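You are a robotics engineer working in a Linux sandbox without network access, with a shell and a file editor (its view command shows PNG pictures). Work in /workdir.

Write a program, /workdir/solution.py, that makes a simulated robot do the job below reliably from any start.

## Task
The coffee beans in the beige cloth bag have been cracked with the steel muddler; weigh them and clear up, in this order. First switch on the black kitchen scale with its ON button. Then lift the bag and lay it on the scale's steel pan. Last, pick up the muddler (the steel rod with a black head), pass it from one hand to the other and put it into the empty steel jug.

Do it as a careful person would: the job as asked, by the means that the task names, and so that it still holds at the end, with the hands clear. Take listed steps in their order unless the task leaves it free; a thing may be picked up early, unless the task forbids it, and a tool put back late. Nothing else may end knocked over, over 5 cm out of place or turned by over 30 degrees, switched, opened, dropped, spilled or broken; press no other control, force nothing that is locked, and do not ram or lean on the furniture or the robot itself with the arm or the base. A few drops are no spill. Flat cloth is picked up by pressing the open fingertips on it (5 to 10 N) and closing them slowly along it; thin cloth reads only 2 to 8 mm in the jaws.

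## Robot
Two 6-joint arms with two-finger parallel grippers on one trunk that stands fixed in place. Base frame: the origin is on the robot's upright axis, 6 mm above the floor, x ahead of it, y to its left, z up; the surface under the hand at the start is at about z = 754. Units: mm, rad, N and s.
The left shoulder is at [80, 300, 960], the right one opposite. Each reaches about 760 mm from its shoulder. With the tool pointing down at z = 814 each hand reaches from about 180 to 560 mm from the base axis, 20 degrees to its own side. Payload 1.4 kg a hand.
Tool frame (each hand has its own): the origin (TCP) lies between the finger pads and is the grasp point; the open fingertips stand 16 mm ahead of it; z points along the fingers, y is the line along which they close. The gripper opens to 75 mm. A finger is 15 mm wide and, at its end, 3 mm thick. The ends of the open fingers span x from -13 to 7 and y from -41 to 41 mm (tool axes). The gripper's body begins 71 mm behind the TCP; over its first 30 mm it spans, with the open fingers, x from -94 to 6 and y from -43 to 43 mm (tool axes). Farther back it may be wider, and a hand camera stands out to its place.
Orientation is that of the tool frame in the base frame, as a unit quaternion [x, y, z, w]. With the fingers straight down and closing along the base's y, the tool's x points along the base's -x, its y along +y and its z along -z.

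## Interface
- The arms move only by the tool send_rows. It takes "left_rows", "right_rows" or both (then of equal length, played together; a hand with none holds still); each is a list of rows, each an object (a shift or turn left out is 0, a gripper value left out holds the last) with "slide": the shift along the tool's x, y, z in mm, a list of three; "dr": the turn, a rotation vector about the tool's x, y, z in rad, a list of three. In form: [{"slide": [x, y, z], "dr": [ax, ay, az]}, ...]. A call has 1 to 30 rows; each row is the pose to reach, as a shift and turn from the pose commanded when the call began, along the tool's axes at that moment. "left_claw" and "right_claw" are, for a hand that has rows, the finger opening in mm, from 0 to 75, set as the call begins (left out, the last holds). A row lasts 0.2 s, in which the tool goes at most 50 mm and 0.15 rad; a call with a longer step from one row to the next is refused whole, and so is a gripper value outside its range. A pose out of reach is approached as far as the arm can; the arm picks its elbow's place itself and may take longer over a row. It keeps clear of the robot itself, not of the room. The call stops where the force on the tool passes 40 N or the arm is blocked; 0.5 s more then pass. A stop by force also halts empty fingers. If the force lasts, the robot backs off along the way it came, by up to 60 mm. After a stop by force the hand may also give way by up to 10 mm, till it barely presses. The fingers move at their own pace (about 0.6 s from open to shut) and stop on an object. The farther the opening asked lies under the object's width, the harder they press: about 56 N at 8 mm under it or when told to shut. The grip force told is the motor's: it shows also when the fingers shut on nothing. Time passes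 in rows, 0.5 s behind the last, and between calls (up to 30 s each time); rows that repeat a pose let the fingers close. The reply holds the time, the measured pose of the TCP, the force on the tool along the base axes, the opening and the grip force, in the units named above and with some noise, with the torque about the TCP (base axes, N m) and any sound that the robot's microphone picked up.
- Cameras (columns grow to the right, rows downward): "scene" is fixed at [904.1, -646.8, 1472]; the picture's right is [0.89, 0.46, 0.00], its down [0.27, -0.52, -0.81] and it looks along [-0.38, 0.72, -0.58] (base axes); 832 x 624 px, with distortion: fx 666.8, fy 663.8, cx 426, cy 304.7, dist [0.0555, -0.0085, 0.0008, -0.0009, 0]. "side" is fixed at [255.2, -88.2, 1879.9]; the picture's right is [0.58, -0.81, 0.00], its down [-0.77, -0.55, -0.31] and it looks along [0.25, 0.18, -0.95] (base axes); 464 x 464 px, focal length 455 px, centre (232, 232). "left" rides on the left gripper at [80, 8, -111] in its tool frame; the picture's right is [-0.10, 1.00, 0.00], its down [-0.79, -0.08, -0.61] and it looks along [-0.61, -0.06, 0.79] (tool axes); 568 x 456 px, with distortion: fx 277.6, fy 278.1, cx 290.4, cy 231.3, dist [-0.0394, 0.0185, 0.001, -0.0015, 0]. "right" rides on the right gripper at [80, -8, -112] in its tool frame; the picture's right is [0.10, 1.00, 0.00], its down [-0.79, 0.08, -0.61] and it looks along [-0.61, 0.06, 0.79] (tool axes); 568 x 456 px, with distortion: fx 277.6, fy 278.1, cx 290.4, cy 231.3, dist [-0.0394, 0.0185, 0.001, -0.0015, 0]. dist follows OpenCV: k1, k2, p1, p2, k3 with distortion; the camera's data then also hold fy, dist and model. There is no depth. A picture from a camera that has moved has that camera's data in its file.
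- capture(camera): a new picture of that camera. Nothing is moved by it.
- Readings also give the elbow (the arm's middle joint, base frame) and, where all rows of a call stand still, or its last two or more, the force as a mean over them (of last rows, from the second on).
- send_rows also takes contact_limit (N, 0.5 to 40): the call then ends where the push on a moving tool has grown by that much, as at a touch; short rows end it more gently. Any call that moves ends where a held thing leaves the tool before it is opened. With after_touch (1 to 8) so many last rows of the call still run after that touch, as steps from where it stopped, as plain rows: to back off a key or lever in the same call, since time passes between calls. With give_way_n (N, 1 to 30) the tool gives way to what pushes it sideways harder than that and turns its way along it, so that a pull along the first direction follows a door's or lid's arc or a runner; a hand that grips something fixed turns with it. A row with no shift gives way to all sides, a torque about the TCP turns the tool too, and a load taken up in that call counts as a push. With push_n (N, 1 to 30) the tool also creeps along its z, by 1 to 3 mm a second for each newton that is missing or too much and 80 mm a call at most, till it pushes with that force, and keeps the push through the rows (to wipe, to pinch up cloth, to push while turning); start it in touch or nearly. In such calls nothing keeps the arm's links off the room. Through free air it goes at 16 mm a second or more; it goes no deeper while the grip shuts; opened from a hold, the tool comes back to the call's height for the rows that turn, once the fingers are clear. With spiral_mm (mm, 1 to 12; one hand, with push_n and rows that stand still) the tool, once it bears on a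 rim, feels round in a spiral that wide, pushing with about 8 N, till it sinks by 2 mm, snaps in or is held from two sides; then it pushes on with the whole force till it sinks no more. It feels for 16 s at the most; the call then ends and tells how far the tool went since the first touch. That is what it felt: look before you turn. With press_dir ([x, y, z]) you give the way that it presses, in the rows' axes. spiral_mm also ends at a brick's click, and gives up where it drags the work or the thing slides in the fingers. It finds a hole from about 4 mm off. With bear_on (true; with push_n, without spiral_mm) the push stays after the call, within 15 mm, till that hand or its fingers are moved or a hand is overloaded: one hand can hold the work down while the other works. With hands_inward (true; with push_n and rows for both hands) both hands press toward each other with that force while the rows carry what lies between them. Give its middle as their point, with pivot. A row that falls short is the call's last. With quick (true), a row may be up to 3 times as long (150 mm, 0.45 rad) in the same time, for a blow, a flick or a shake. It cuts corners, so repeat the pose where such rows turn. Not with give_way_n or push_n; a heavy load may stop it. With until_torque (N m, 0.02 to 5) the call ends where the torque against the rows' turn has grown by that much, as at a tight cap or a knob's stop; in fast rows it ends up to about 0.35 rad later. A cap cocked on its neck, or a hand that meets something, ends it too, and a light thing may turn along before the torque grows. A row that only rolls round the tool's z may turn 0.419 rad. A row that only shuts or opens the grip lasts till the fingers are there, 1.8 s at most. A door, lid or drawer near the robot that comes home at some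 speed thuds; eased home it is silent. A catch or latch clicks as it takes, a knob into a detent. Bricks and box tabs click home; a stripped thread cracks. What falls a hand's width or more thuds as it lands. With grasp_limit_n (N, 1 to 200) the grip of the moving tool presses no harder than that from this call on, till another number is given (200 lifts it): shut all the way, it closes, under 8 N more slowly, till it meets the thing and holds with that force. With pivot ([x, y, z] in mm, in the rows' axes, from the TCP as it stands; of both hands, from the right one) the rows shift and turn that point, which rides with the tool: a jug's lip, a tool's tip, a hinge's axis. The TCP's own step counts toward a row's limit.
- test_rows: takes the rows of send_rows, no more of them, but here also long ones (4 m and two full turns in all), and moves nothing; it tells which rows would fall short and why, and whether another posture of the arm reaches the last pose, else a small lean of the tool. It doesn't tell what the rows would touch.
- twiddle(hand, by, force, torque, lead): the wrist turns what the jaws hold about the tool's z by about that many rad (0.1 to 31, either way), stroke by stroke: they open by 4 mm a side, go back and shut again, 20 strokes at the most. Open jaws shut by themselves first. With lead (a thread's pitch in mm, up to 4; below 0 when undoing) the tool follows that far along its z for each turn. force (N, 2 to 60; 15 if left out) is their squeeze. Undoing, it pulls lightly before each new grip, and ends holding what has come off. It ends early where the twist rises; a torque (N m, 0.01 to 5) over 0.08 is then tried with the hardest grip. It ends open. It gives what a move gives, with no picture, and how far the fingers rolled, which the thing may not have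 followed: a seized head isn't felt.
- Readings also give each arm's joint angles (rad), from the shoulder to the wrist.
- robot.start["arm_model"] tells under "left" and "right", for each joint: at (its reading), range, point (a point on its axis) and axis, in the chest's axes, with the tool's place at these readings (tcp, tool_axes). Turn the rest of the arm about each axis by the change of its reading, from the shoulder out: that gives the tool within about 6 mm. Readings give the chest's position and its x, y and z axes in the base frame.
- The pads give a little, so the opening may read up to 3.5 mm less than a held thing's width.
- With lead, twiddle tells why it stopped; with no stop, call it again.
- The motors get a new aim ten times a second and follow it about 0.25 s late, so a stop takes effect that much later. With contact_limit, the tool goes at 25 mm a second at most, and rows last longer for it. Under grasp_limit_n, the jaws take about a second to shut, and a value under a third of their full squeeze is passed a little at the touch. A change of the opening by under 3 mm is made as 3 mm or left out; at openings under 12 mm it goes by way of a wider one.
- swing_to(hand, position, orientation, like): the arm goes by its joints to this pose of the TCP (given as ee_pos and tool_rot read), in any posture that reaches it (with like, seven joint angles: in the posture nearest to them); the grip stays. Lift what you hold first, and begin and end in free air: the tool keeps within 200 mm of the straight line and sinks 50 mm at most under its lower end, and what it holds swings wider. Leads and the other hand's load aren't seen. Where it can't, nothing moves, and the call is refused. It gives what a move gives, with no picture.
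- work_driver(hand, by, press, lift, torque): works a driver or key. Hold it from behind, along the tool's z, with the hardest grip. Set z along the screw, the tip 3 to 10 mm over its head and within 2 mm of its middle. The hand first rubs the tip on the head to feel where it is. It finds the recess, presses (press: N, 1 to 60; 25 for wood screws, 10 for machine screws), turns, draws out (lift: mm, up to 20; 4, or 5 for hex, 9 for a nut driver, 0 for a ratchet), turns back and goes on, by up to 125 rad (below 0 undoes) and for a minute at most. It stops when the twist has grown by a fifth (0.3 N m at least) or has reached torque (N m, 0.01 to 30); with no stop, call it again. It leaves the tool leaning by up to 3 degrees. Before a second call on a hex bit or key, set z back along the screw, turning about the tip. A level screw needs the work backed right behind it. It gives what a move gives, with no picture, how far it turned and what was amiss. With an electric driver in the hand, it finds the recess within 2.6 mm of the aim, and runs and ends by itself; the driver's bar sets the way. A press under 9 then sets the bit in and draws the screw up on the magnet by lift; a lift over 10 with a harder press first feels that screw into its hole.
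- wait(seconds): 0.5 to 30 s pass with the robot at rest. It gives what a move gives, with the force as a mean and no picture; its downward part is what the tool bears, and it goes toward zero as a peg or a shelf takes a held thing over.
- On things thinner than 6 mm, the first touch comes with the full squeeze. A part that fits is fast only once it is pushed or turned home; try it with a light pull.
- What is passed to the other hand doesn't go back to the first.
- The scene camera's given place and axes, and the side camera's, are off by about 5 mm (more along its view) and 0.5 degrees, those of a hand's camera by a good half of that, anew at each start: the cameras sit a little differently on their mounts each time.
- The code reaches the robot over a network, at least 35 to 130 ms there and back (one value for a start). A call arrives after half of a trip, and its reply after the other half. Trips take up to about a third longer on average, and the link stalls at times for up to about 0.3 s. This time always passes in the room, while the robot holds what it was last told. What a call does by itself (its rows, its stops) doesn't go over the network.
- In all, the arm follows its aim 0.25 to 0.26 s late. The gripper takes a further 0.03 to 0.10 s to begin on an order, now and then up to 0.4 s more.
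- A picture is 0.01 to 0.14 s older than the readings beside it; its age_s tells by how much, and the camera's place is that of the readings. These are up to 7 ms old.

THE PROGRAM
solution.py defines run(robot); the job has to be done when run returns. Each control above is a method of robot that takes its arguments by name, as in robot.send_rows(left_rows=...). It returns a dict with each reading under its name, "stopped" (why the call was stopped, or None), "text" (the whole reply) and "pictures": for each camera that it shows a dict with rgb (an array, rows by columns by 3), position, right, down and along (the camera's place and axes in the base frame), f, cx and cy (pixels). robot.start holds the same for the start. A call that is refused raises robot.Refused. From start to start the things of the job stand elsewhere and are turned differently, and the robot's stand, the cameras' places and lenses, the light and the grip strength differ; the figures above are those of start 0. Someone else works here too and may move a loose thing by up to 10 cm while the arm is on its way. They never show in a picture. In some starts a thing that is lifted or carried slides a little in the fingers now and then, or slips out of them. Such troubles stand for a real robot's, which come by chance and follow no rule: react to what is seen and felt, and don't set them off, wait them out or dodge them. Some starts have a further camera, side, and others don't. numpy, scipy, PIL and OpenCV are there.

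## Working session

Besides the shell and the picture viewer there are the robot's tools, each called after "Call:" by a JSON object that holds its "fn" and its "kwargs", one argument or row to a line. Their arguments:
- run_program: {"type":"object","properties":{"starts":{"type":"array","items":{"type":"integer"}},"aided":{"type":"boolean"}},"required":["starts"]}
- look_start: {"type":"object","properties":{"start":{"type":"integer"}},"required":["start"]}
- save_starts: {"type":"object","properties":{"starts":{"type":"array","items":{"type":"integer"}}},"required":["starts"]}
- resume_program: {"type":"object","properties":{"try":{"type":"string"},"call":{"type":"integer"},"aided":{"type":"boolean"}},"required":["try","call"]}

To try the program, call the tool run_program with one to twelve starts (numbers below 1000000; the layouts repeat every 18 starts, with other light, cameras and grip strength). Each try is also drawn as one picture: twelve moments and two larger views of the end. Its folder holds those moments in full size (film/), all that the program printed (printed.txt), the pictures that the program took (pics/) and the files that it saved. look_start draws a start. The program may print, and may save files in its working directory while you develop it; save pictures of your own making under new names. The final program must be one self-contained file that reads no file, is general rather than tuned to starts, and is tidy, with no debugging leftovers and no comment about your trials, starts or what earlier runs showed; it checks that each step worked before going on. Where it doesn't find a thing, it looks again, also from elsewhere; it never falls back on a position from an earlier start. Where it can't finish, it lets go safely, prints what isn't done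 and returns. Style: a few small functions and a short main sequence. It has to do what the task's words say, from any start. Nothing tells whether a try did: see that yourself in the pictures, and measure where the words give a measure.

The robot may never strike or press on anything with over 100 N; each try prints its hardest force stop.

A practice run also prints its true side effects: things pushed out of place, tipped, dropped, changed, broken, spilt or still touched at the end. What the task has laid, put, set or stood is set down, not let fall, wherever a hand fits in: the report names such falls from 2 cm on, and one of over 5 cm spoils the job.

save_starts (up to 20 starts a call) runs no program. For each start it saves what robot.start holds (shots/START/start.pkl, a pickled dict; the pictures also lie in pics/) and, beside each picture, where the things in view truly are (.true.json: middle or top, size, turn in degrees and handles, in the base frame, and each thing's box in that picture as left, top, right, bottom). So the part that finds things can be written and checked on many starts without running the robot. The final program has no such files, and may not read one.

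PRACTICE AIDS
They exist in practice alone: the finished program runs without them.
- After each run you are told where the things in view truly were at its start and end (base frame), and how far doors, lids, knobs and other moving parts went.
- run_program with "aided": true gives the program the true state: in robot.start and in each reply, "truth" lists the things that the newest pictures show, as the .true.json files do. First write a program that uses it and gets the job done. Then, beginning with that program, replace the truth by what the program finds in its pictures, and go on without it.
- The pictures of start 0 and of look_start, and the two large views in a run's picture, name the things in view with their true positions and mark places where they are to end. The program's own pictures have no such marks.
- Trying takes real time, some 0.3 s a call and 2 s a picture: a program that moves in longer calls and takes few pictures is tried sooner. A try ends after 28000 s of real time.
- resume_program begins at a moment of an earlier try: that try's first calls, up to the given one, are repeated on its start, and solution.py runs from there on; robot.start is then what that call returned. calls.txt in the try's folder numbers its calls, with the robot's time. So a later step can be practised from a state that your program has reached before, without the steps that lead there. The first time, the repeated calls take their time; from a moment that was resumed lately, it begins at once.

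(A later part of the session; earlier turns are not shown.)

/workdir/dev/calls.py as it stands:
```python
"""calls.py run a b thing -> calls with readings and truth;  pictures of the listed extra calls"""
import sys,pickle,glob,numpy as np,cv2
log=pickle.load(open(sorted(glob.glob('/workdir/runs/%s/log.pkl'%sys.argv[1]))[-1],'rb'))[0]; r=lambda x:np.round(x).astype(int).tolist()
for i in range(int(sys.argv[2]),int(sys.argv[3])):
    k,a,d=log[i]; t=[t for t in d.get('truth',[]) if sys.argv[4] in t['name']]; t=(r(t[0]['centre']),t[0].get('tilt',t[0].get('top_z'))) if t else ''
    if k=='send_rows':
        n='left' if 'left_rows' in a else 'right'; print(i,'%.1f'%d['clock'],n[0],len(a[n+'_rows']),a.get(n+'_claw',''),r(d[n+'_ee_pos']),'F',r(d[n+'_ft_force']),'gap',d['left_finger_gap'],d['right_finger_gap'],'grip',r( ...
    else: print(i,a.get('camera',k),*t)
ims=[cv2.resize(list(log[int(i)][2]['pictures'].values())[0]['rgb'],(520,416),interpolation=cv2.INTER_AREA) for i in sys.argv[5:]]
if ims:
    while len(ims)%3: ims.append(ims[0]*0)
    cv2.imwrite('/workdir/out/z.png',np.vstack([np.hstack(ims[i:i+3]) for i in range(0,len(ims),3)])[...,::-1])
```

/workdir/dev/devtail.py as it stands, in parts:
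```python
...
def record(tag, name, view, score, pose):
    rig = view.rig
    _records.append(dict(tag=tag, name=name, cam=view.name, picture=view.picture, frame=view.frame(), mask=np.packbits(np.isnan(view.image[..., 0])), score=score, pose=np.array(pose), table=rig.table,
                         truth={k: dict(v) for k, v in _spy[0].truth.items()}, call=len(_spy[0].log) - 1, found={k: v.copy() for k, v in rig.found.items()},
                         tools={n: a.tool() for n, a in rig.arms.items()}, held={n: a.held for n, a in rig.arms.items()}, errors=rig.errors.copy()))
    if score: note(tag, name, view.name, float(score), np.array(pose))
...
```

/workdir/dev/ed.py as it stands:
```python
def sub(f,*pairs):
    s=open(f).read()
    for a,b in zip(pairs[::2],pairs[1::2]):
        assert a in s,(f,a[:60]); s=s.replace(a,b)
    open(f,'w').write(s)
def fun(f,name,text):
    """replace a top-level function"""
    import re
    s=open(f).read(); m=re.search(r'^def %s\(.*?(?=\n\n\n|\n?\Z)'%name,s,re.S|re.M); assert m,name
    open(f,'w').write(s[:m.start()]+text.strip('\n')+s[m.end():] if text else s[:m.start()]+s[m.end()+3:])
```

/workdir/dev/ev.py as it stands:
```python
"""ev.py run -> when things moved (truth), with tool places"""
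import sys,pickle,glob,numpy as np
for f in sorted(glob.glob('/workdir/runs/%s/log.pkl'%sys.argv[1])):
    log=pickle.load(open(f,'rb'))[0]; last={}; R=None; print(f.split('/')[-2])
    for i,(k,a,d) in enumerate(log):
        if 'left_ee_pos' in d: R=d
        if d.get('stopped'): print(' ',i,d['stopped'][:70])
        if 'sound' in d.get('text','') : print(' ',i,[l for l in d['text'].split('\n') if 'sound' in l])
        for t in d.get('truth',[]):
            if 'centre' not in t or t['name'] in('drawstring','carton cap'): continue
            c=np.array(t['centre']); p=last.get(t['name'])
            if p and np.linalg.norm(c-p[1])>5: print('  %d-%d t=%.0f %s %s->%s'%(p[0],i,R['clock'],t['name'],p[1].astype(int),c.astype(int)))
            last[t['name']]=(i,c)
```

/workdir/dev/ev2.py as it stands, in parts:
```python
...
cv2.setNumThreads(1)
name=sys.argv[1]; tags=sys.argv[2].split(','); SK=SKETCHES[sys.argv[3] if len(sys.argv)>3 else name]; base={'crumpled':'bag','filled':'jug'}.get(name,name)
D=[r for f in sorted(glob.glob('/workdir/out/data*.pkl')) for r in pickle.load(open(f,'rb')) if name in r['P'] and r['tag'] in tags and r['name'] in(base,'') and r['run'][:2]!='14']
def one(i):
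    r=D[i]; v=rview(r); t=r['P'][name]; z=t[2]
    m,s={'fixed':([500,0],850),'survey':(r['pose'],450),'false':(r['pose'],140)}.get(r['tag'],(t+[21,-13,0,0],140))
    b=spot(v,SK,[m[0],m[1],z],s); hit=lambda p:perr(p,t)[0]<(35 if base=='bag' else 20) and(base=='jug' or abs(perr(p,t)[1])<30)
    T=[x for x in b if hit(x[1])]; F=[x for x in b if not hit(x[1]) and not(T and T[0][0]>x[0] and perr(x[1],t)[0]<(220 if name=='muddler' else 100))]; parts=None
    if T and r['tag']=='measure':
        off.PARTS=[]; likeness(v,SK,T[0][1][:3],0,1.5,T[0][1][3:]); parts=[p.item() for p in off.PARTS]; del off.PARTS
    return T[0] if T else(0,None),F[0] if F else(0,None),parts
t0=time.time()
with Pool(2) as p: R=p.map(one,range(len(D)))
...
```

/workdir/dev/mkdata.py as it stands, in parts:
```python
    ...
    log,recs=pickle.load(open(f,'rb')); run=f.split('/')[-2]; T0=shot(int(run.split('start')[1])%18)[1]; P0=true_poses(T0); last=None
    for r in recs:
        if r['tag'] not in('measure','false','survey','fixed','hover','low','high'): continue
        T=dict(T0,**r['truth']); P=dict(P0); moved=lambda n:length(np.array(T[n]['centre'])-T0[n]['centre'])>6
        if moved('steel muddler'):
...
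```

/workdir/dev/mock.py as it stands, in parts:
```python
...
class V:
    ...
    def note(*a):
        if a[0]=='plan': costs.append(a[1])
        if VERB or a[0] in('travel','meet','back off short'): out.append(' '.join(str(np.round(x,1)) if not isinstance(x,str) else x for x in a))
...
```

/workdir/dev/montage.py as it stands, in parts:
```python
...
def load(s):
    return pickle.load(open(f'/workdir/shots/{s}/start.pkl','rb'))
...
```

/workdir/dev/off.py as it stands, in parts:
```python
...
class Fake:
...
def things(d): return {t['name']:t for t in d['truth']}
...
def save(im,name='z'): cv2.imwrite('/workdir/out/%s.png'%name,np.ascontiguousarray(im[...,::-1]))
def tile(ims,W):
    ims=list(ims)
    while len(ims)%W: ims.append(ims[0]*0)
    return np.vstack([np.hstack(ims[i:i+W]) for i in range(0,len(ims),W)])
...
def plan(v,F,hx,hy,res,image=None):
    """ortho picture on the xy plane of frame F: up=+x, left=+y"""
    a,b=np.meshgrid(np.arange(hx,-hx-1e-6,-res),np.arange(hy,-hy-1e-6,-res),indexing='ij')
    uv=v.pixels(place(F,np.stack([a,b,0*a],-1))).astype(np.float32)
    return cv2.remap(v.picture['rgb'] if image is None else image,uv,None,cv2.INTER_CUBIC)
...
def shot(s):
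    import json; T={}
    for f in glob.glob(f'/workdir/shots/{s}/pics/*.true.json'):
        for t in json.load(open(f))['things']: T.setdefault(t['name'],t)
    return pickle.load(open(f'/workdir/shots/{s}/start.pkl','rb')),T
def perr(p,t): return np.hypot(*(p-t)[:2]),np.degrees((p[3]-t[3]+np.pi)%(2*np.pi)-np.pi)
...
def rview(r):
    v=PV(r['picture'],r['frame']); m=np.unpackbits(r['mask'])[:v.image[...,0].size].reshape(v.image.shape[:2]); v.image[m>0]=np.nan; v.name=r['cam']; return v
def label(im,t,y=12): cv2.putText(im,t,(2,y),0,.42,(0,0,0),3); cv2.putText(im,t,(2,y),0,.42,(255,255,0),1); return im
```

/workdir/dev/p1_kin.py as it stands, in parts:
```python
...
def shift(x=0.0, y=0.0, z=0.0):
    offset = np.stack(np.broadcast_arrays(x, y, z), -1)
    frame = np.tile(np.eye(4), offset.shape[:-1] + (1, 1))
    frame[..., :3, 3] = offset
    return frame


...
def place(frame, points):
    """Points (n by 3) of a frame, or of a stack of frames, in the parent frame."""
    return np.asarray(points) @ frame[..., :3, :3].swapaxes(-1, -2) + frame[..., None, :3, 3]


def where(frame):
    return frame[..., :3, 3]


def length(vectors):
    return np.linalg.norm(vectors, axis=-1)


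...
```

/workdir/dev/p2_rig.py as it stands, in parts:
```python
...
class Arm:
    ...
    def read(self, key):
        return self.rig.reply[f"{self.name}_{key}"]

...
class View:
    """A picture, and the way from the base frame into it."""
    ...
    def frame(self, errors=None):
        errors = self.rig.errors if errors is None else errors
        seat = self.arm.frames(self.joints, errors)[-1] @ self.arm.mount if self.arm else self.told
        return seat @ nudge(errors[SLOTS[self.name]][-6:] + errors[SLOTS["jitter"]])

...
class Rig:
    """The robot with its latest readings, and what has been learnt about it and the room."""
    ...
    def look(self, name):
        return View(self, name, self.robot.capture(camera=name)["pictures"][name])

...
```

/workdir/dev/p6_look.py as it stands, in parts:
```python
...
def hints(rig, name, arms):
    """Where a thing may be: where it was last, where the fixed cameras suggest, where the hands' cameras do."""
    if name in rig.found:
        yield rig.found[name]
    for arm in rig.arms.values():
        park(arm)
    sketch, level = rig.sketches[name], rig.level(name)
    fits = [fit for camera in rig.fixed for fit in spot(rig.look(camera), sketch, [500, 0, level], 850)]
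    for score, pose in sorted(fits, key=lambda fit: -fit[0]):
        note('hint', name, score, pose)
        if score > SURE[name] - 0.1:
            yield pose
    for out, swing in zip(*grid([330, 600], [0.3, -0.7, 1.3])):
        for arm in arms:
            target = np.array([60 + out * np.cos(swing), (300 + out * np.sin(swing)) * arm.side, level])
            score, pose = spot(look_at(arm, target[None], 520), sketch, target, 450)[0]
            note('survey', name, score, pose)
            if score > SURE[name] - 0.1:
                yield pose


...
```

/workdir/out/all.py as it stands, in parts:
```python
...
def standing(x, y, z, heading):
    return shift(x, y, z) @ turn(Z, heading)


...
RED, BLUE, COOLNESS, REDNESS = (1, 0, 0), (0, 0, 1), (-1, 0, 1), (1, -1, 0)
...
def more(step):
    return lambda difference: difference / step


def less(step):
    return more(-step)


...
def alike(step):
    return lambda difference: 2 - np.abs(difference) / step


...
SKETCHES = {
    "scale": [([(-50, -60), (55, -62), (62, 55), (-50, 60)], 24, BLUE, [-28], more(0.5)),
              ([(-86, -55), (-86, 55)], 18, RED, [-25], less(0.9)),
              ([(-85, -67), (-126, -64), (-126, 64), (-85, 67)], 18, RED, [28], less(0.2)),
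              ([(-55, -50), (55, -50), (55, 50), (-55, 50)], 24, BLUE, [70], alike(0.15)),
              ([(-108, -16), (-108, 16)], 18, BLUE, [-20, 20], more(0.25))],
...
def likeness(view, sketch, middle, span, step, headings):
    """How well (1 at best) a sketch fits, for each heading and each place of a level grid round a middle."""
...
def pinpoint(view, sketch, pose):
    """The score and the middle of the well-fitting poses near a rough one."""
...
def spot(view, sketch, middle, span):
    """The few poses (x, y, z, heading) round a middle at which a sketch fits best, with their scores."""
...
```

```bash
cd /workdir/dev; export OMP_NUM_THREADS=1
sed -i "s/in('drawstring','carton cap')/in('drawstring','carton cap','plastic tumbler','long steel spoon')/" ev.py
python3 - <<'E'
from ed import *
sub('mkdata.py',"    for r in recs:\n","    for r in recs:\n        if r['tag']=='hover' and r['name']!='muddler' and len(sys.argv)>3: continue\n")
E
python3 mkdata.py '020*' data2 1; cat > g6.py <<'E'
from off import *
D=[r for r in pickle.load(open('/workdir/out/data2.pkl','rb')) if r['tag']=='measure' and r['name']=='muddler' and 'muddler' in r['P']]
def crop(r,p): return label(plan(rview(r),standing(*p)@shift(105,0,14),140,60,1.),r['run'][3:]+' %d'%(100*pinpoint(rview(r),SKETCHES['muddler'],p)[0]))
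F=[];T=[]
for r in D:
    if perr(r['pose'],r['P']['muddler'])[0]<60:
        if sum(x['run']==r['run'] for x in T)<(1 if r['run'][3:] not in('42','45','47') else 3): T.append(r)
    elif all(perr(r['pose'],x['pose'])[0]>30 for x in F if x['run']==r['run']) and pinpoint(rview(r),SKETCHES['muddler'],r['pose'])[0]>.7: F.append(r)
print(len(T),len(F))
save(tile([crop(r,r['pose']) for r in T+F[:36-len(T)]],12))
E
python3 g6.py
```

```text
472
13 25
```

View /workdir/out/z.png

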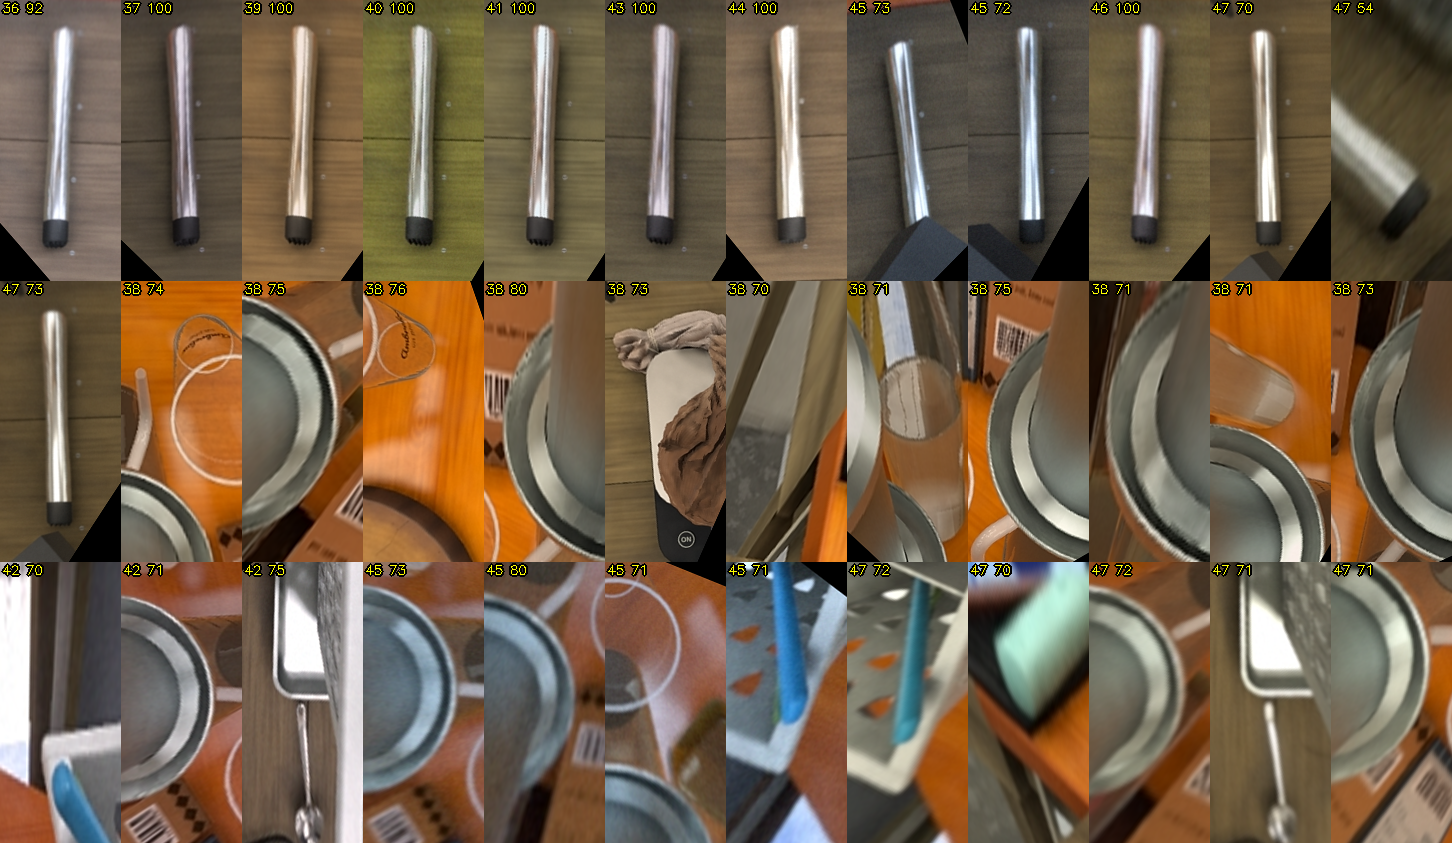

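```bash
cd /workdir/dev; export OMP_NUM_THREADS=1; python3 - <<'E'
from ed import *
sub('mkdata.py',"    for r in recs:\n","""    if len(sys.argv)>3:
        rig=Rig(Fake(log[0][2])); rig.errors=recs[-1]['errors']; have={r['call'] for r in recs}; tr={}; seen=[]; first=recs[1]['call']-4
        for i,(k,a,d) in enumerate(log):
            tr.update(things(d))
            if k=='send_rows': rig.reply=d
            if k!='capture' or i in have or i<first: continue
            v=View(rig,a['camera'],d['pictures'][a['camera']]); key=np.r_[where(v.told),np.array(tr['cloth bag']['centre'])/10]
            if any(length(key-s)<20 for s in seen) or v.arm and where(v.told)[2]<1080: continue
            seen.append(key); recs.append(dict(tag='survey' if v.arm else 'fixed',name='',cam=v.name,picture=v.picture,frame=v.frame(),mask=np.packbits(np.isnan(v.image[...,0])),pose=np.r_[where(v.told),0],table=rig.table,call=i,truth=dict(tr),held={}))
    done=[]
    for r in recs:
        key=np.r_[where(r['frame']),len(r['name'])*100,len(r['tag'])*100,np.array(r['truth']['cloth bag']['centre'])/10]
        if any(length(key-s)<20 for s in done): continue
        done.append(key)
""")
sub('p6_look.py',"    fits = [fit for","    for camera in rig.fixed: record('fixed', '', rig.look(camera), 0, [0])  # dev\n    fits = [fit for",
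"            note('survey', name, score, pose)\n","            note('survey', name, score, pose); record('survey', '', rig.look(arm.name), 0, target)  # dev\n")
sub('ev2.py',"SK=SKETCHES[sys.argv[3] if len(sys.argv)>3 else name];","SK=SKETCHES[name];","def one(i):","if len(sys.argv)>3: exec(open(sys.argv[3]).read())\ndef one(i):",
"(t+[21,-13,0,0],140))","(r['pose']+[21,-13,0,0] if r['tag']=='measure' else t,200))","t0=time.time()","for r in D:\n    if r['tag']=='measure' and perr(r['pose'],r['P'][name])[0]>60: r['tag']='false'\nt0=time.time()")
E
python3 mkdata.py '020*' data2 1; cat > sk.py <<'E'
SK=[([(35, 0), (90, 0)], 14, BLUE, [-21, 21], more(0.45)),
    ([(90, 0), (145, 0)], 14, BLUE, [-21, 21], more(0.45)),
    ([(145, 0), (200, 0)], 14, BLUE, [-21, 21], more(0.45)),
    ([(8, 0), (20, 0)], 14, RED, [-21, 21], less(0.12)),
    ([(18, -6), (18, 6)], 20, RED, [-17], less(0.7)),
    ([(198, -4), (198, 4)], 14, BLUE, [-24], more(0.45)),
    ([(60, 24), (225, 24)], 6, BLUE, [-48,-66], alike(0.12)),
    ([(60, -24), (225, -24)], 6, COOLNESS, [-18,66], alike(0.05)),
    ([(90, -40), (90, 40)], 10, COOLNESS, [-40,-90], alike(0.05)),
    ([(100, -40), (100, 40)], 10, BLUE, [-40,-90], alike(0.15)),
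    ]
E
python3 ev2.py muddler measure,false,fixed,survey sk.py
```

```text
349
measure left 68 | true low 0 0 0 0 0 55 79 83 med 94 | false high 82 80 79 79 79 78
false left 141 | true low  med 0 | false high 77 76 76 76 74 73
fixed scene 31 | true low 0 0 0 0 0 0 0 0 med 81 | false high 97 96 96 95 94 93
fixed side 31 | true low 0 0 0 0 0 0 0 0 med 88 | false high 90 85 82 81 81 81
survey left 254 | true low 0 0 0 50 52 54 55 55 med 74 | false high 76 72 72 71 70 70
err mean [-1.63 -0.57 -0.17] sd [3.22 2.68 0.85] max [14.51  8.45  3.31] parts mean 99 99 99 91 97 97 93 92 93 89 min 69 97 83 3 3 -11 61 73 77 71 176s
```

View /workdir/out/z.png

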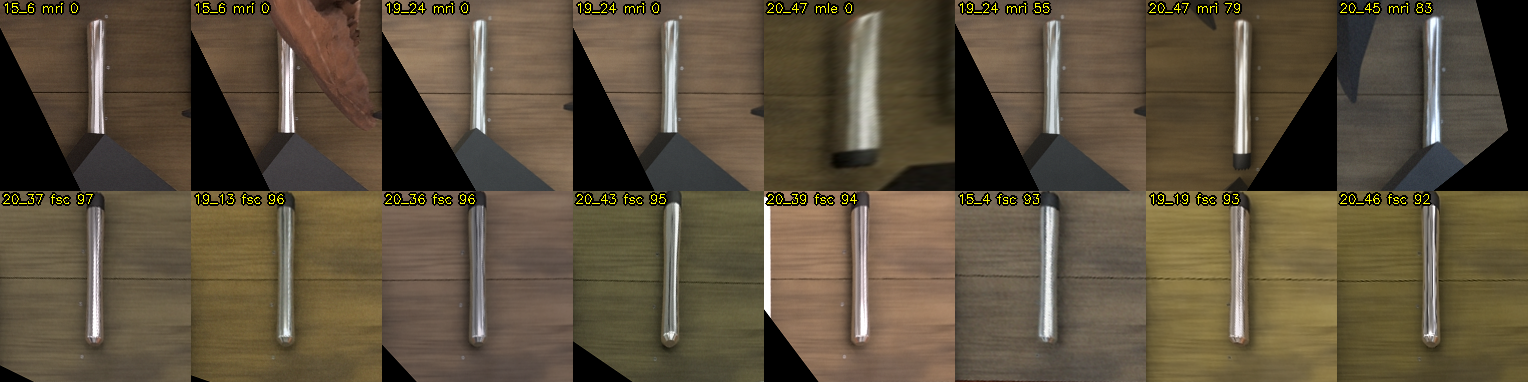

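```bash
cd /workdir/dev; export OMP_NUM_THREADS=1; cat > ev4.py <<'E'
"""ev4.py tags sketchfile : muddler"""
import off
from off import *
from multiprocessing import Pool
cv2.setNumThreads(1); tags=sys.argv[1].split(','); SK=SKETCHES['muddler']
if len(sys.argv)>2: exec(open(sys.argv[2]).read())
D=[r for f in sorted(glob.glob('/workdir/out/data*.pkl')) for r in pickle.load(open(f,'rb')) if 'muddler' in r['P'] and r['name'] in('muddler','') and r['run'][:2]!='14']
mid=lambda p:place(standing(*p),[[105,0,0]])[0][:2]
for r in D:
    if r['tag']=='measure' and perr(r['pose'],r['P']['muddler'])[0]>60: r['tag']='false'
HARD=lambda r:int(r['run'][3:])%18 in(2,6,9,11)
D=[r for r in D if r['tag'] in tags and(r['tag']!='survey' or HARD(r))]
def parts(v,p):
    off.PARTS=[]; likeness(v,SK,p[:3],0,1.5,p[3:]); o=[x.item() for x in off.PARTS]; del off.PARTS; return o
def one(i):
    r=D[i]; v=rview(r); t=r['P']['muddler']; m,s={'fixed':([500,0],850),'survey':(r['pose'],450)}.get(r['tag'],(r['pose']+[21,-13,0,0],200))
    b=spot(v,SK,[m[0],m[1],t[2]],s); T=[x for x in b if length(mid(x[1])-mid(t))<70]; F=[x for x in b if length(mid(x[1])-mid(t))>150]
    T=T[0] if T else(0,t); F=F[0] if F else(0,t)
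    return T,F,parts(v,T[1]),parts(v,F[1])
with Pool(2) as p: R=p.map(one,range(len(D)))
q=lambda x:' '.join('%d'%(100*v) for v in x)
for tag in tags:
    I=[i for i,r in enumerate(D) if r['tag']==tag]; T=[R[i][0][0] for i in I]
    print(tag,len(I),'| true low',q(sorted(T)[:14]),'med',q([np.median(T)]),'| false high',q(sorted([R[i][1][0] for i in I])[::-1][:8]))
    if tag=='measure': print('  wrong',[(D[i]['run'],int(100*R[i][0][0]),int(perr(R[i][0][1],D[i]['P']['muddler'])[0])) for i in I if perr(R[i][0][1],D[i]['P']['muddler'])[0]>10]); P=np.array([R[i][2] for i in I if R[i][0][0]>.72]); print('  parts',q(P.mean(0)),'min',q(P.min(0)))
    if tag=='false': print('  parts of the worst',q(np.mean([R[i][3] for i in sorted(I,key=lambda i:-R[i][1][0])[:15]],0)))
    if tag in('fixed','survey'): print('  ',[(run,int(100*max(R[i][0][0] for i in I if D[i]['run']==run)),int(100*max(R[i][1][0] for i in I if D[i]['run']==run))) for run in sorted({D[i]['run'] for i in I if HARD(D[i])})])
def crop(i,x): return label(plan(rview(D[i]),standing(*x[1])@shift(105,0,14),140,60,1.),'%s%s%s %d'%(D[i]['run'][3:],D[i]['tag'][0],D[i]['cam'][:2],100*x[0]))
L=sorted([i for i in range(len(D)) if D[i]['tag']==tags[0]],key=lambda i:R[i][0][0])[:12]; H=sorted(range(len(D)),key=lambda i:-R[i][1][0])[:12]
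save(tile([crop(i,R[i][0]) for i in L]+[crop(i,R[i][1]) for i in H],12))
E
cat > sk.py <<'E'
SK=[([(35, 0), (90, 0)], 14, BLUE, [-21, 21], more(0.55)),
    ([(90, 0), (145, 0)], 14, BLUE, [-21, 21], more(0.55)),
    ([(145, 0), (200, 0)], 14, BLUE, [-21, 21], more(0.55)),
    ([(8, 0), (20, 0)], 14, RED, [-21, 21], less(0.16)),
    ([(18, -6), (18, 6)], 20, RED, [-17], less(0.7)),
    ([(198, -4), (198, 4)], 14, BLUE, [-24], more(0.45)),
    ([(220, 0), (236, 0)], 14, COOLNESS, [-25, 25], alike(0.08)),
    ([(60, 22), (225, 22)], 6, BLUE, [-44,-66], alike(0.12)),
    ([(60, -22), (225, -22)], 6, COOLNESS, [-18,66], alike(0.05)),
    ]
E
time python3 ev4.py measure,false,fixed sk.py
```

```text
measure 68 | true low 0 52 66 69 71 73 73 77 78 78 80 82 82 82 med 91 | false high 44 43 43 40 0 0 0 0
  wrong [('15_6', 73, 20), ('15_6', 52, 208), ('19_24', 73, 19), ('19_24', 66, 21), ('19_24', 69, 22), ('20_45', 77, 13)]
  parts 99 99 98 91 99 97 87 89 88 min 91 99 83 50 88 40 43 40 51
false 141 | true low 0 0 0 0 0 0 0 0 0 0 0 0 0 0 med 0 | false high 72 66 63 59 58 58 57 56
  parts of the worst 58 69 65 73 65 65 83 51 56
fixed 62 | true low 0 0 0 0 0 0 0 0 0 0 0 0 0 0 med 74 | false high 69 67 65 64 64 63 63 62
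   [('15_2', 49, 57), ('15_6', 57, 60), ('15_9', 99, 56), ('19_11', 0, 58), ('19_24', 0, 61), ('20_38', 0, 59), ('20_42', 69, 55), ('20_45', 54, 60), ('20_47', 68, 69)]
real	1m29.798s
user	2m38.273s
sys	0m9.318s
```

View /workdir/out/z.png

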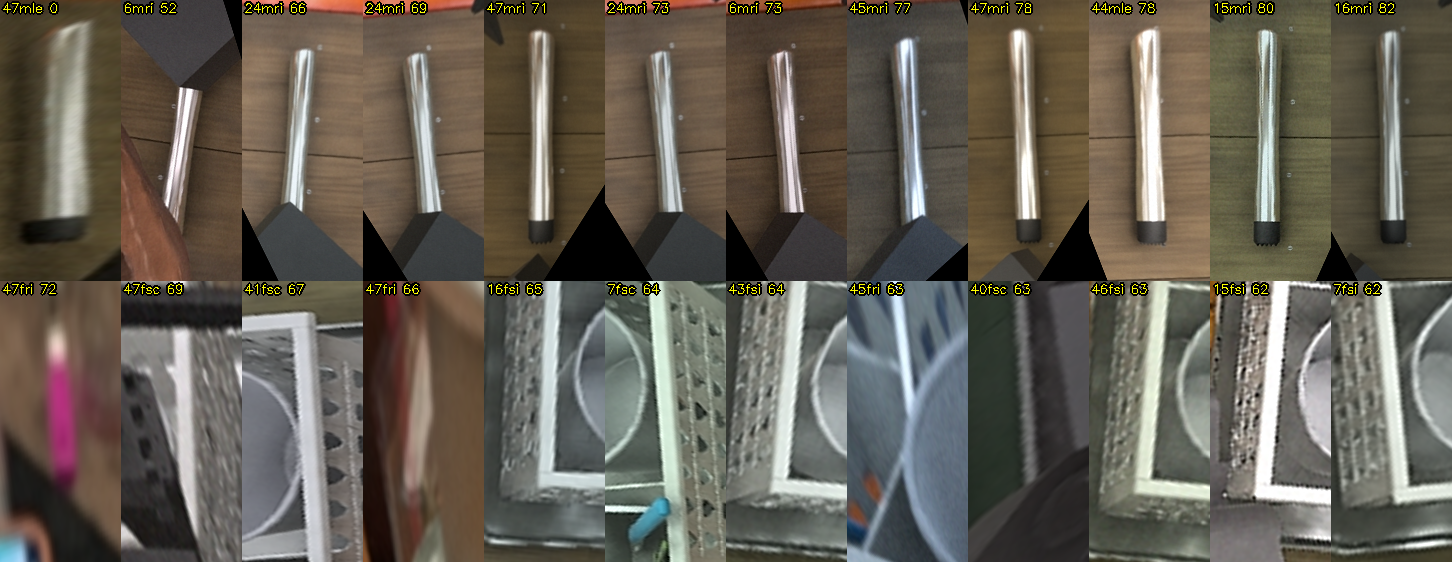

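```bash
cd /workdir/dev; export OMP_NUM_THREADS=1; python3 -c "
from off import *
t=shot(0)[1]['steel muddler']; print({k:t[k] for k in t if k not in('corners','box')})"; cat > sk.py <<'E'
CYAN=(0,.5,.5)
SK=[([(35, 0), (90, 0)], 14, CYAN, [-21, 21], more(0.45)),
    ([(90, 0), (145, 0)], 14, CYAN, [-21, 21], more(0.45)),
    ([(145, 0), (200, 0)], 14, CYAN, [-21, 21], more(0.45)),
    ([(8, 0), (200, 0)], 14, COOLNESS, [-21, 21], more(0.2)),
    ([(8, 0), (20, 0)], 14, RED, [-21, 21], less(0.12)),
    ([(18, -6), (18, 6)], 20, RED, [-17], less(0.7)),
    ([(201, -4), (201, 4)], 14, CYAN, [-25], more(0.4)),
    ([(227, 0), (240, 0)], 14, RED, [-25, 25], alike(0.15)),
    ([(70, 24), (235, 24)], 6, CYAN, [-48,18], alike(0.12)),
    ([(70, -24), (235, -24)], 6, COOLNESS, [-18,66], alike(0.06)),
    ]
E
time python3 ev4.py measure,false,fixed,survey sk.py
```

```text
{'name': 'steel muddler', 'centre': [563.0, -230.0, 767.0], 'size': [26.0, 25.0, 210.0], 'yaw': -88.0, 'tilt': 90, 'foot_top_z': [752.0, 782.0]}multiprocessing.pool.RemoteTraceback: 
"""
Traceback (most recent call last):
  File "/workdir/dev/ev4.py", line 16, in one
    r=D[i]; v=rview(r); t=r['P']['muddler']; m,s={'fixed':([500,0],850),'survey':(r['pose'],450)}.get(r['tag'],(r['pose']+[21,-13,0,0],200))
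                                                                                                                ~~~~~~~~~^~~~~~~~~~~~~
ValueError: operands could not be broadcast together with shapes (3,) (4,) 
"""

The above exception was the direct cause of the following exception:

Traceback (most recent call last):
  File "/workdir/dev/ev4.py", line 20, in <module>
    with Pool(2) as p: R=p.map(one,range(len(D)))
                         ~~~~~^^^^^^^^^^^^^^^^^^^
ValueError: operands could not be broadcast together with shapes (3,) (4,) 

real	1m12.751s
user	2m11.210s
sys	0m6.160s
```

View /workdir/out/z.png

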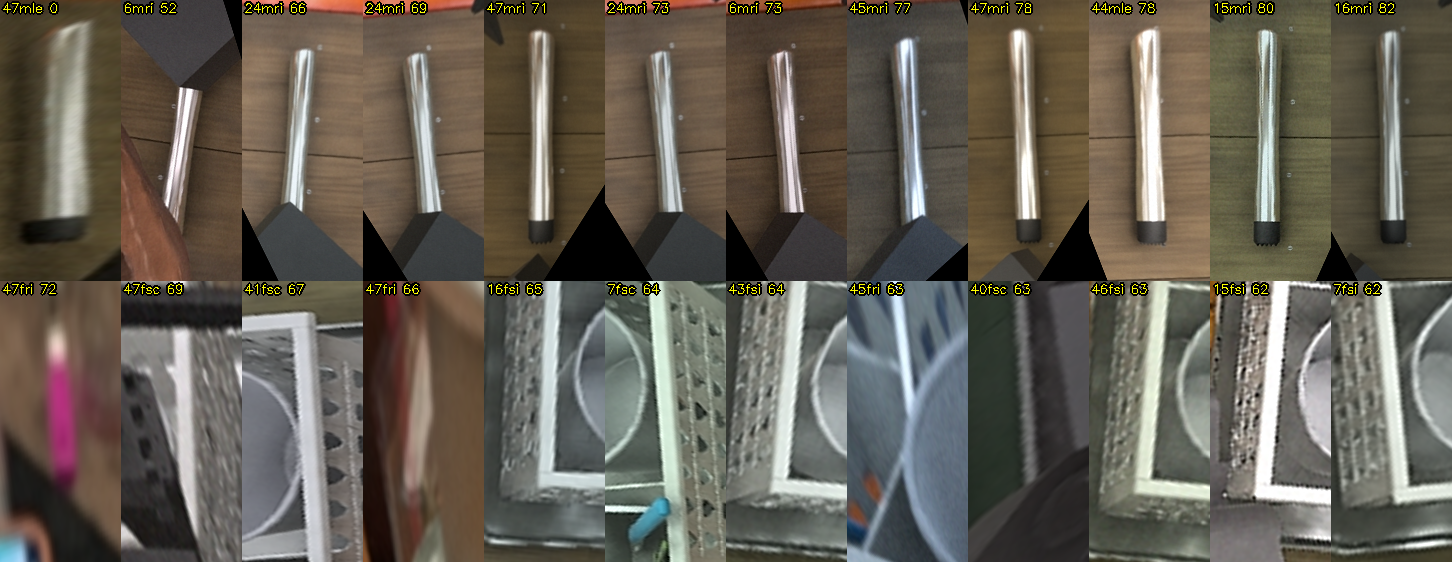

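```bash
cd /workdir/dev; export OMP_NUM_THREADS=1; sed -i "s/(r\['pose'\]+\[21,-13,0,0\],200)/(r['pose'][:2]+[21,-13],200)/" ev4.py; time python3 ev4.py measure,false,fixed,survey sk.py
```

```text
measure 68 | true low 0 57 66 73 77 78 80 81 81 83 83 83 83 84 med 96 | false high 45 0 0 0 0 0 0 0
  wrong [('15_6', 78, 27), ('15_6', 57, 209), ('19_24', 77, 26), ('19_24', 66, 26), ('19_24', 81, 26), ('20_45', 89, 14)]
  parts 99 99 98 96 93 99 97 91 92 93 min 91 95 74 79 50 86 51 42 64 80
false 141 | true low 0 0 0 0 0 0 0 0 0 0 0 0 0 0 med 0 | false high 74 66 63 60 59 58 56 55
  parts of the worst 72 77 68 57 71 75 67 61 46 43
fixed 62 | true low 0 0 0 0 0 0 0 0 0 0 0 0 0 0 med 89 | false high 66 66 65 64 62 61 60 59
   [('15_2', 53, 54), ('15_6', 68, 66), ('15_9', 99, 52), ('19_11', 55, 66), ('19_24', 62, 55), ('20_38', 0, 55), ('20_42', 67, 59), ('20_45', 62, 55), ('20_47', 73, 60)]
survey 121 | true low 0 0 0 0 0 0 0 0 0 0 0 0 0 0 med 0 | false high 59 59 58 56 56 56 55 55
   [('15_2', 58, 58), ('15_6', 50, 55), ('15_9', 54, 59), ('19_11', 56, 56), ('19_24', 49, 59), ('20_38', 56, 51), ('20_42', 51, 51), ('20_45', 57, 56), ('20_47', 63, 55)]
real	2m13.428s
user	4m10.068s
sys	0m10.769s
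```

```bash
cd /workdir/dev; export OMP_NUM_THREADS=1; cat > g7.py <<'E'
from off import *
D=[r for r in pickle.load(open('/workdir/out/data2.pkl','rb')) if r['tag'] in('fixed','survey') and 'muddler' in r['P']]; ims=[]
for run in('20_38','20_42','20_47'):
    o=[]
    for r in sorted([r for r in D if r['run']==run],key=lambda r:r['tag']):
        im=plan(rview(r),standing(*r['P']['muddler'])@shift(105,0,14),140,70,1.2)
        if (im.sum(2)>0).mean()>.3: o.append(label(im,r['cam']+str(r['call'])))
    ims+=(o+[o[0]*0]*13)[:13]
save(tile(ims,13))
E
python3 g7.py
```

```text
(no output)
```

View /workdir/out/z.png

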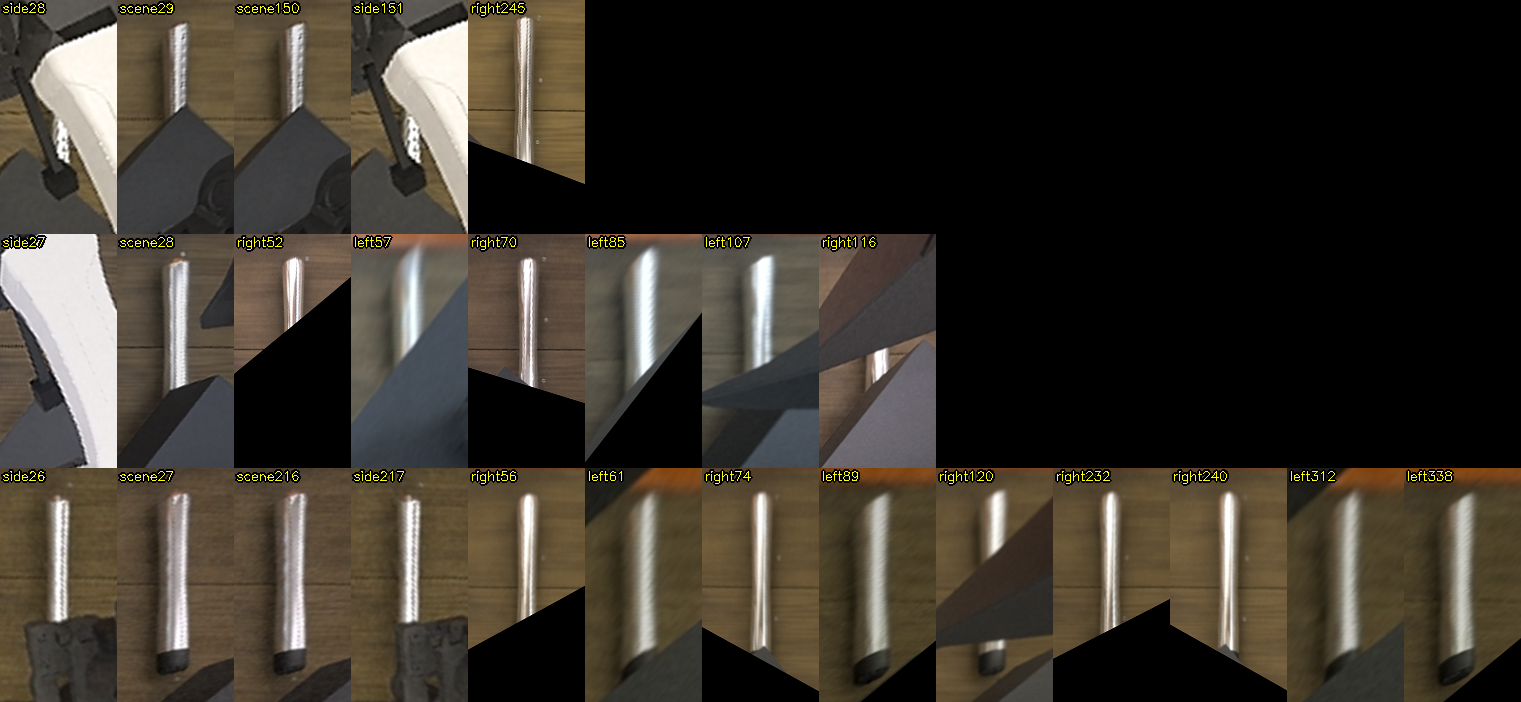

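```bash
cd /workdir/dev; export OMP_NUM_THREADS=1; cat > sk.py <<'E'
CYAN=(0,.5,.5)
HALF=[([(120, 0), (160, 0)], 14, CYAN, [-24, 24], more(0.5)),
    ([(160, 0), (200, 0)], 14, CYAN, [-24, 24], more(0.5)),
    ([(120, 0), (200, 0)], 14, COOLNESS, [-24, 24], more(0.2)),
    ([(200, -4), (200, 4)], 14, CYAN, [-28, -45], more(0.4)),
    ([(130, 26), (235, 26), (235, -26), (130, -26)], 8, CYAN, [18,-52], alike(0.12)),
    ([(130, 26), (235, 26), (235, -26), (130, -26)], 8, COOLNESS, [18], alike(0.05)),
    ([(130, 26), (235, 26)], 8, REDNESS, [-52,-70], alike(0.03))]
HALF[4]=([(130, 26), (235, 26), (235, -26), (130, -26)], 8, CYAN, [18], alike(0.12))
SK=HALF+[([(35, 0), (120, 0)], 14, CYAN, [-20, 20], more(0.45)),
    ([(8, 0), (20, 0)], 14, RED, [-21, 21], less(0.1)),
    ([(18, -6), (18, 6)], 20, RED, [-17], less(0.7)),
    ([(60, 21), (200, 21)], 8, CYAN, [-42, 16], alike(0.14))]
E
(cat sk.py; echo SK=HALF) > sk2.py;  python3 ev4.py fixed,survey sk2.py;  python3 ev4.py measure,false sk.py
```

```text
fixed 62 | true low 0 0 0 0 0 0 0 0 0 0 0 80 82 83 med 98 | false high 94 92 82 80 76 72 70 69
   [('15_2', 82, 72), ('15_6', 88, 94), ('15_9', 100, 65), ('19_11', 83, 66), ('19_24', 93, 65), ('20_38', 91, 82), ('20_42', 85, 80), ('20_45', 95, 64), ('20_47', 98, 0)]
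survey 121 | true low 0 0 0 0 0 0 0 0 0 0 0 0 0 0 med 0 | false high 95 91 90 84 82 80 79 79
   [('15_2', 99, 95), ('15_6', 100, 82), ('15_9', 100, 90), ('19_11', 99, 69), ('19_24', 99, 67), ('20_38', 100, 67), ('20_42', 100, 79), ('20_45', 99, 80), ('20_47', 100, 73)]
measure 68 | true low 0 60 65 75 76 78 80 80 82 84 84 84 85 85 med 95 | false high 42 0 0 0 0 0 0 0
  wrong [('15_6', 80, 26), ('15_6', 60, 274), ('19_24', 76, 24), ('19_24', 65, 258), ('19_24', 75, 26), ('20_45', 80, 13), ('20_47', 78, 50)]
  parts 99 98 98 97 91 90 94 98 93 99 92 min 86 70 88 53 53 50 60 57 50 73 41
false 141 | true low 0 0 0 0 0 0 0 0 0 0 0 0 0 0 med 0 | false high 68 67 63 62 62 60 59 59
  parts of the worst 69 73 75 60 62 69 71 40 84 67 64
```

View /workdir/out/z.png

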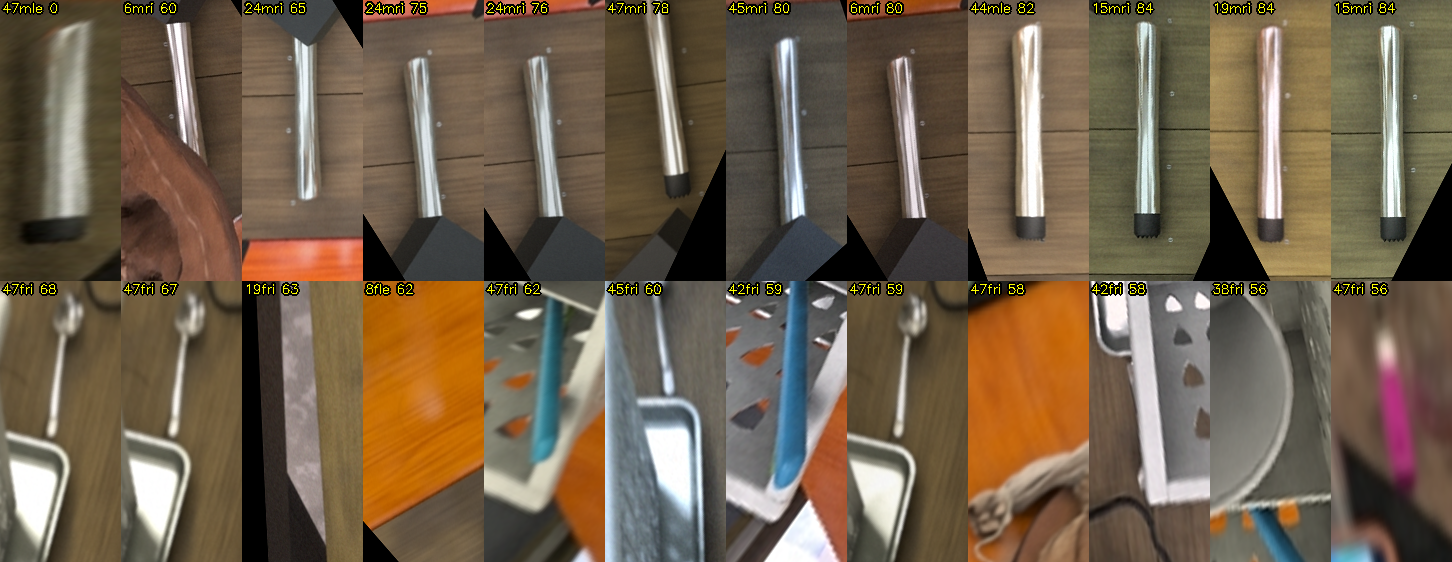

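```bash
cd /workdir/dev; export OMP_NUM_THREADS=1; cat > g8.py <<'E'
import off
from off import *
exec(open('sk.py').read())
D=[r for f in sorted(glob.glob('/workdir/out/data*.pkl')) for r in pickle.load(open(f,'rb')) if 'muddler' in r['P'] and r['name']=='muddler' and r['tag']=='measure' and perr(r['pose'],r['P']['muddler'])[0]<60 and r['run'][3:] in('47','44','15','19','24')]
ims=[]
for r in D:
    v=rview(r); s,p=pinpoint(v,SK,r['P']['muddler']); off.PARTS=[]; likeness(v,SK,p[:3],0,1.5,p[3:]); print(r['run'],int(100*s),[int(100*x.item()) for x in off.PARTS],np.round(perr(p,r['P']['muddler']))); del off.PARTS
    ims.append(plan(v,standing(*p)@shift(105,0,14),150,50,.8))
save(tile(ims[:12],12))
E
python3 g8.py
```

```text
19_15 94 [100, 99, 100, 100, 85, 89, 80, 100, 100, 100, 99] [6. 0.]
19_15 85 [100, 87, 93, 100, 75, 80, 60, 100, 100, 100, 89] [8. 0.]
19_15 84 [98, 98, 100, 100, 97, 100, 100, 94, 50, 100, 99] [ 4. -1.]
19_19 96 [100, 100, 100, 100, 93, 100, 100, 100, 100, 100, 90] [7. 1.]
19_19 84 [100, 99, 100, 100, 95, 100, 100, 94, 50, 100, 89] [4. 1.]
19_19 98 [100, 99, 100, 100, 96, 100, 100, 100, 100, 100, 93] [4. 1.]
19_24 58 [100, 100, 100, 100, 93, 100, 100, 80, -23, 1, 79] [8. 0.]
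19_24 60 [100, 99, 100, 100, 95, 94, 100, 79, 4, 5, 89] [5. 1.]
19_24 58 [100, 100, 100, 100, 96, 100, 100, 73, 3, 2, 78] [10.  1.]
20_44 91 [100, 100, 100, 100, 94, 100, 100, 100, 100, 100, 71] [ 6. -1.]
20_44 82 [100, 100, 99, 100, 90, 100, 100, 100, 100, 100, 42] [ 6. -1.]
20_44 86 [99, 92, 98, 94, 91, 56, 96, 100, 100, 100, 90] [4. 2.]
20_47 84 [100, 100, 100, 69, 78, 80, 69, 100, 75, 100, 93] [ 7. -3.]
20_47 32 [99, 84, 87, 100, 13, -20, 2, 89, 0, 98, -2] [ 3. -1.]
20_47 99 [100, 100, 100, 100, 97, 100, 100, 100, 100, 100, 98] [ 9. -0.]
20_47 76 [100, 75, 87, 100, 69, 69, 50, 100, 50, 100, 85] [ 8. -1.]
```

```bash
cd /workdir/dev; export OMP_NUM_THREADS=1; python3 calls.py 020_start45 144 158 jug; python3 - <<'E'
import pickle,numpy as np
log=pickle.load(open('/workdir/runs/020_start45/log.pkl','rb'))[0]
o=[]
for i,(k,a,d) in enumerate(log[:156]):
    if k=='send_rows':
        n='left' if 'left_rows' in a else 'right'; v=np.array(d[n+'_ee_pos'])-[431,-194,812]
        if np.linalg.norm(v)<260: o.append((i,n[0],int(np.linalg.norm(v)),int(v[2])))
print(o)
E
```

```text
144 263.1 r 14  [243, -401, 997] F [-2, -1, -1] gap 75.1 71.6 grip 0 [431, -194, 812] 0
145 265.6 l 8  [243, 349, 1038] F [1, 1, 0] gap 75.1 71.6 grip 0 [431, -194, 812] 0
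146 left [431, -194, 812] 0
147 269.8 l 14  [456, 146, 997] F [-4, 2, -2] gap 75.1 71.6 grip 0 [431, -194, 812] 0
148 left [431, -194, 812] 0
149 274.2 l 16  [245, 401, 996] F [3, 1, 1] gap 75.1 71.6 grip 0 [431, -194, 812] 0
150 276.6 r 8  [245, -348, 1039] F [1, -2, 0] gap 75.1 71.6 grip 0 [431, -194, 812] 0
151 right [431, -194, 812] 0
152 282.3 r 21  [455, -155, 941] F [-4, -2, 0] gap 75.1 71.6 grip 0 [448, -212, 812] 0
153 right [471, -235, 812] 0
154 288.3 r 24  [244, -399, 997] F [3, 0, 2] gap 75.1 71.6 grip 0 [490, -255, 812] 0
155 292.3 l 16  [203, 180, 1037] F [1, 2, -3] gap 75.1 71.6 grip 0 [490, -255, 812] 0
156 left [490, -255, 812] 0
157 296.9 l 16  [240, 399, 997] F [-2, -1, -3] gap 75.1 71.6 grip 0 [490, -255, 812] 0
[(5, 'l', 206, 150), (7, 'l', 240, 146), (9, 'l', 235, 143), (11, 'l', 217, 146), (13, 'l', 240, 167), (19, 'r', 247, 179), (31, 'r', 213, 207), (43, 'l', 245, 120), (53, 'r', 229, 165), (55, 'r', 231, 167), (56, 'r', 174, 126), (58, 'r', 187, 92), (63, 'r', 163, 15), (64, 'r', 164, 12), (65, 'r', 166, -13), (70, 'r', 172, -22), (71, 'r', 188, 89), (72, 'r', 198, 128), (74, 'r', 243, 166), (76, 'r', 243, 166), (102, 'r', 219, 134), (108, 'r', 192, 80), (109, 'r', 192, 80), (110, 'r', 178, 36), (115, 'r', 177, 6), (116, 'r', 175, 6), (117, 'r', 174, 6), (118, 'r', 191, 77), (120, 'r', 218, 132), (121, 'r', 199, 139), (139, 'l', 223, 153), (152, 'r', 136, 128)]
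```

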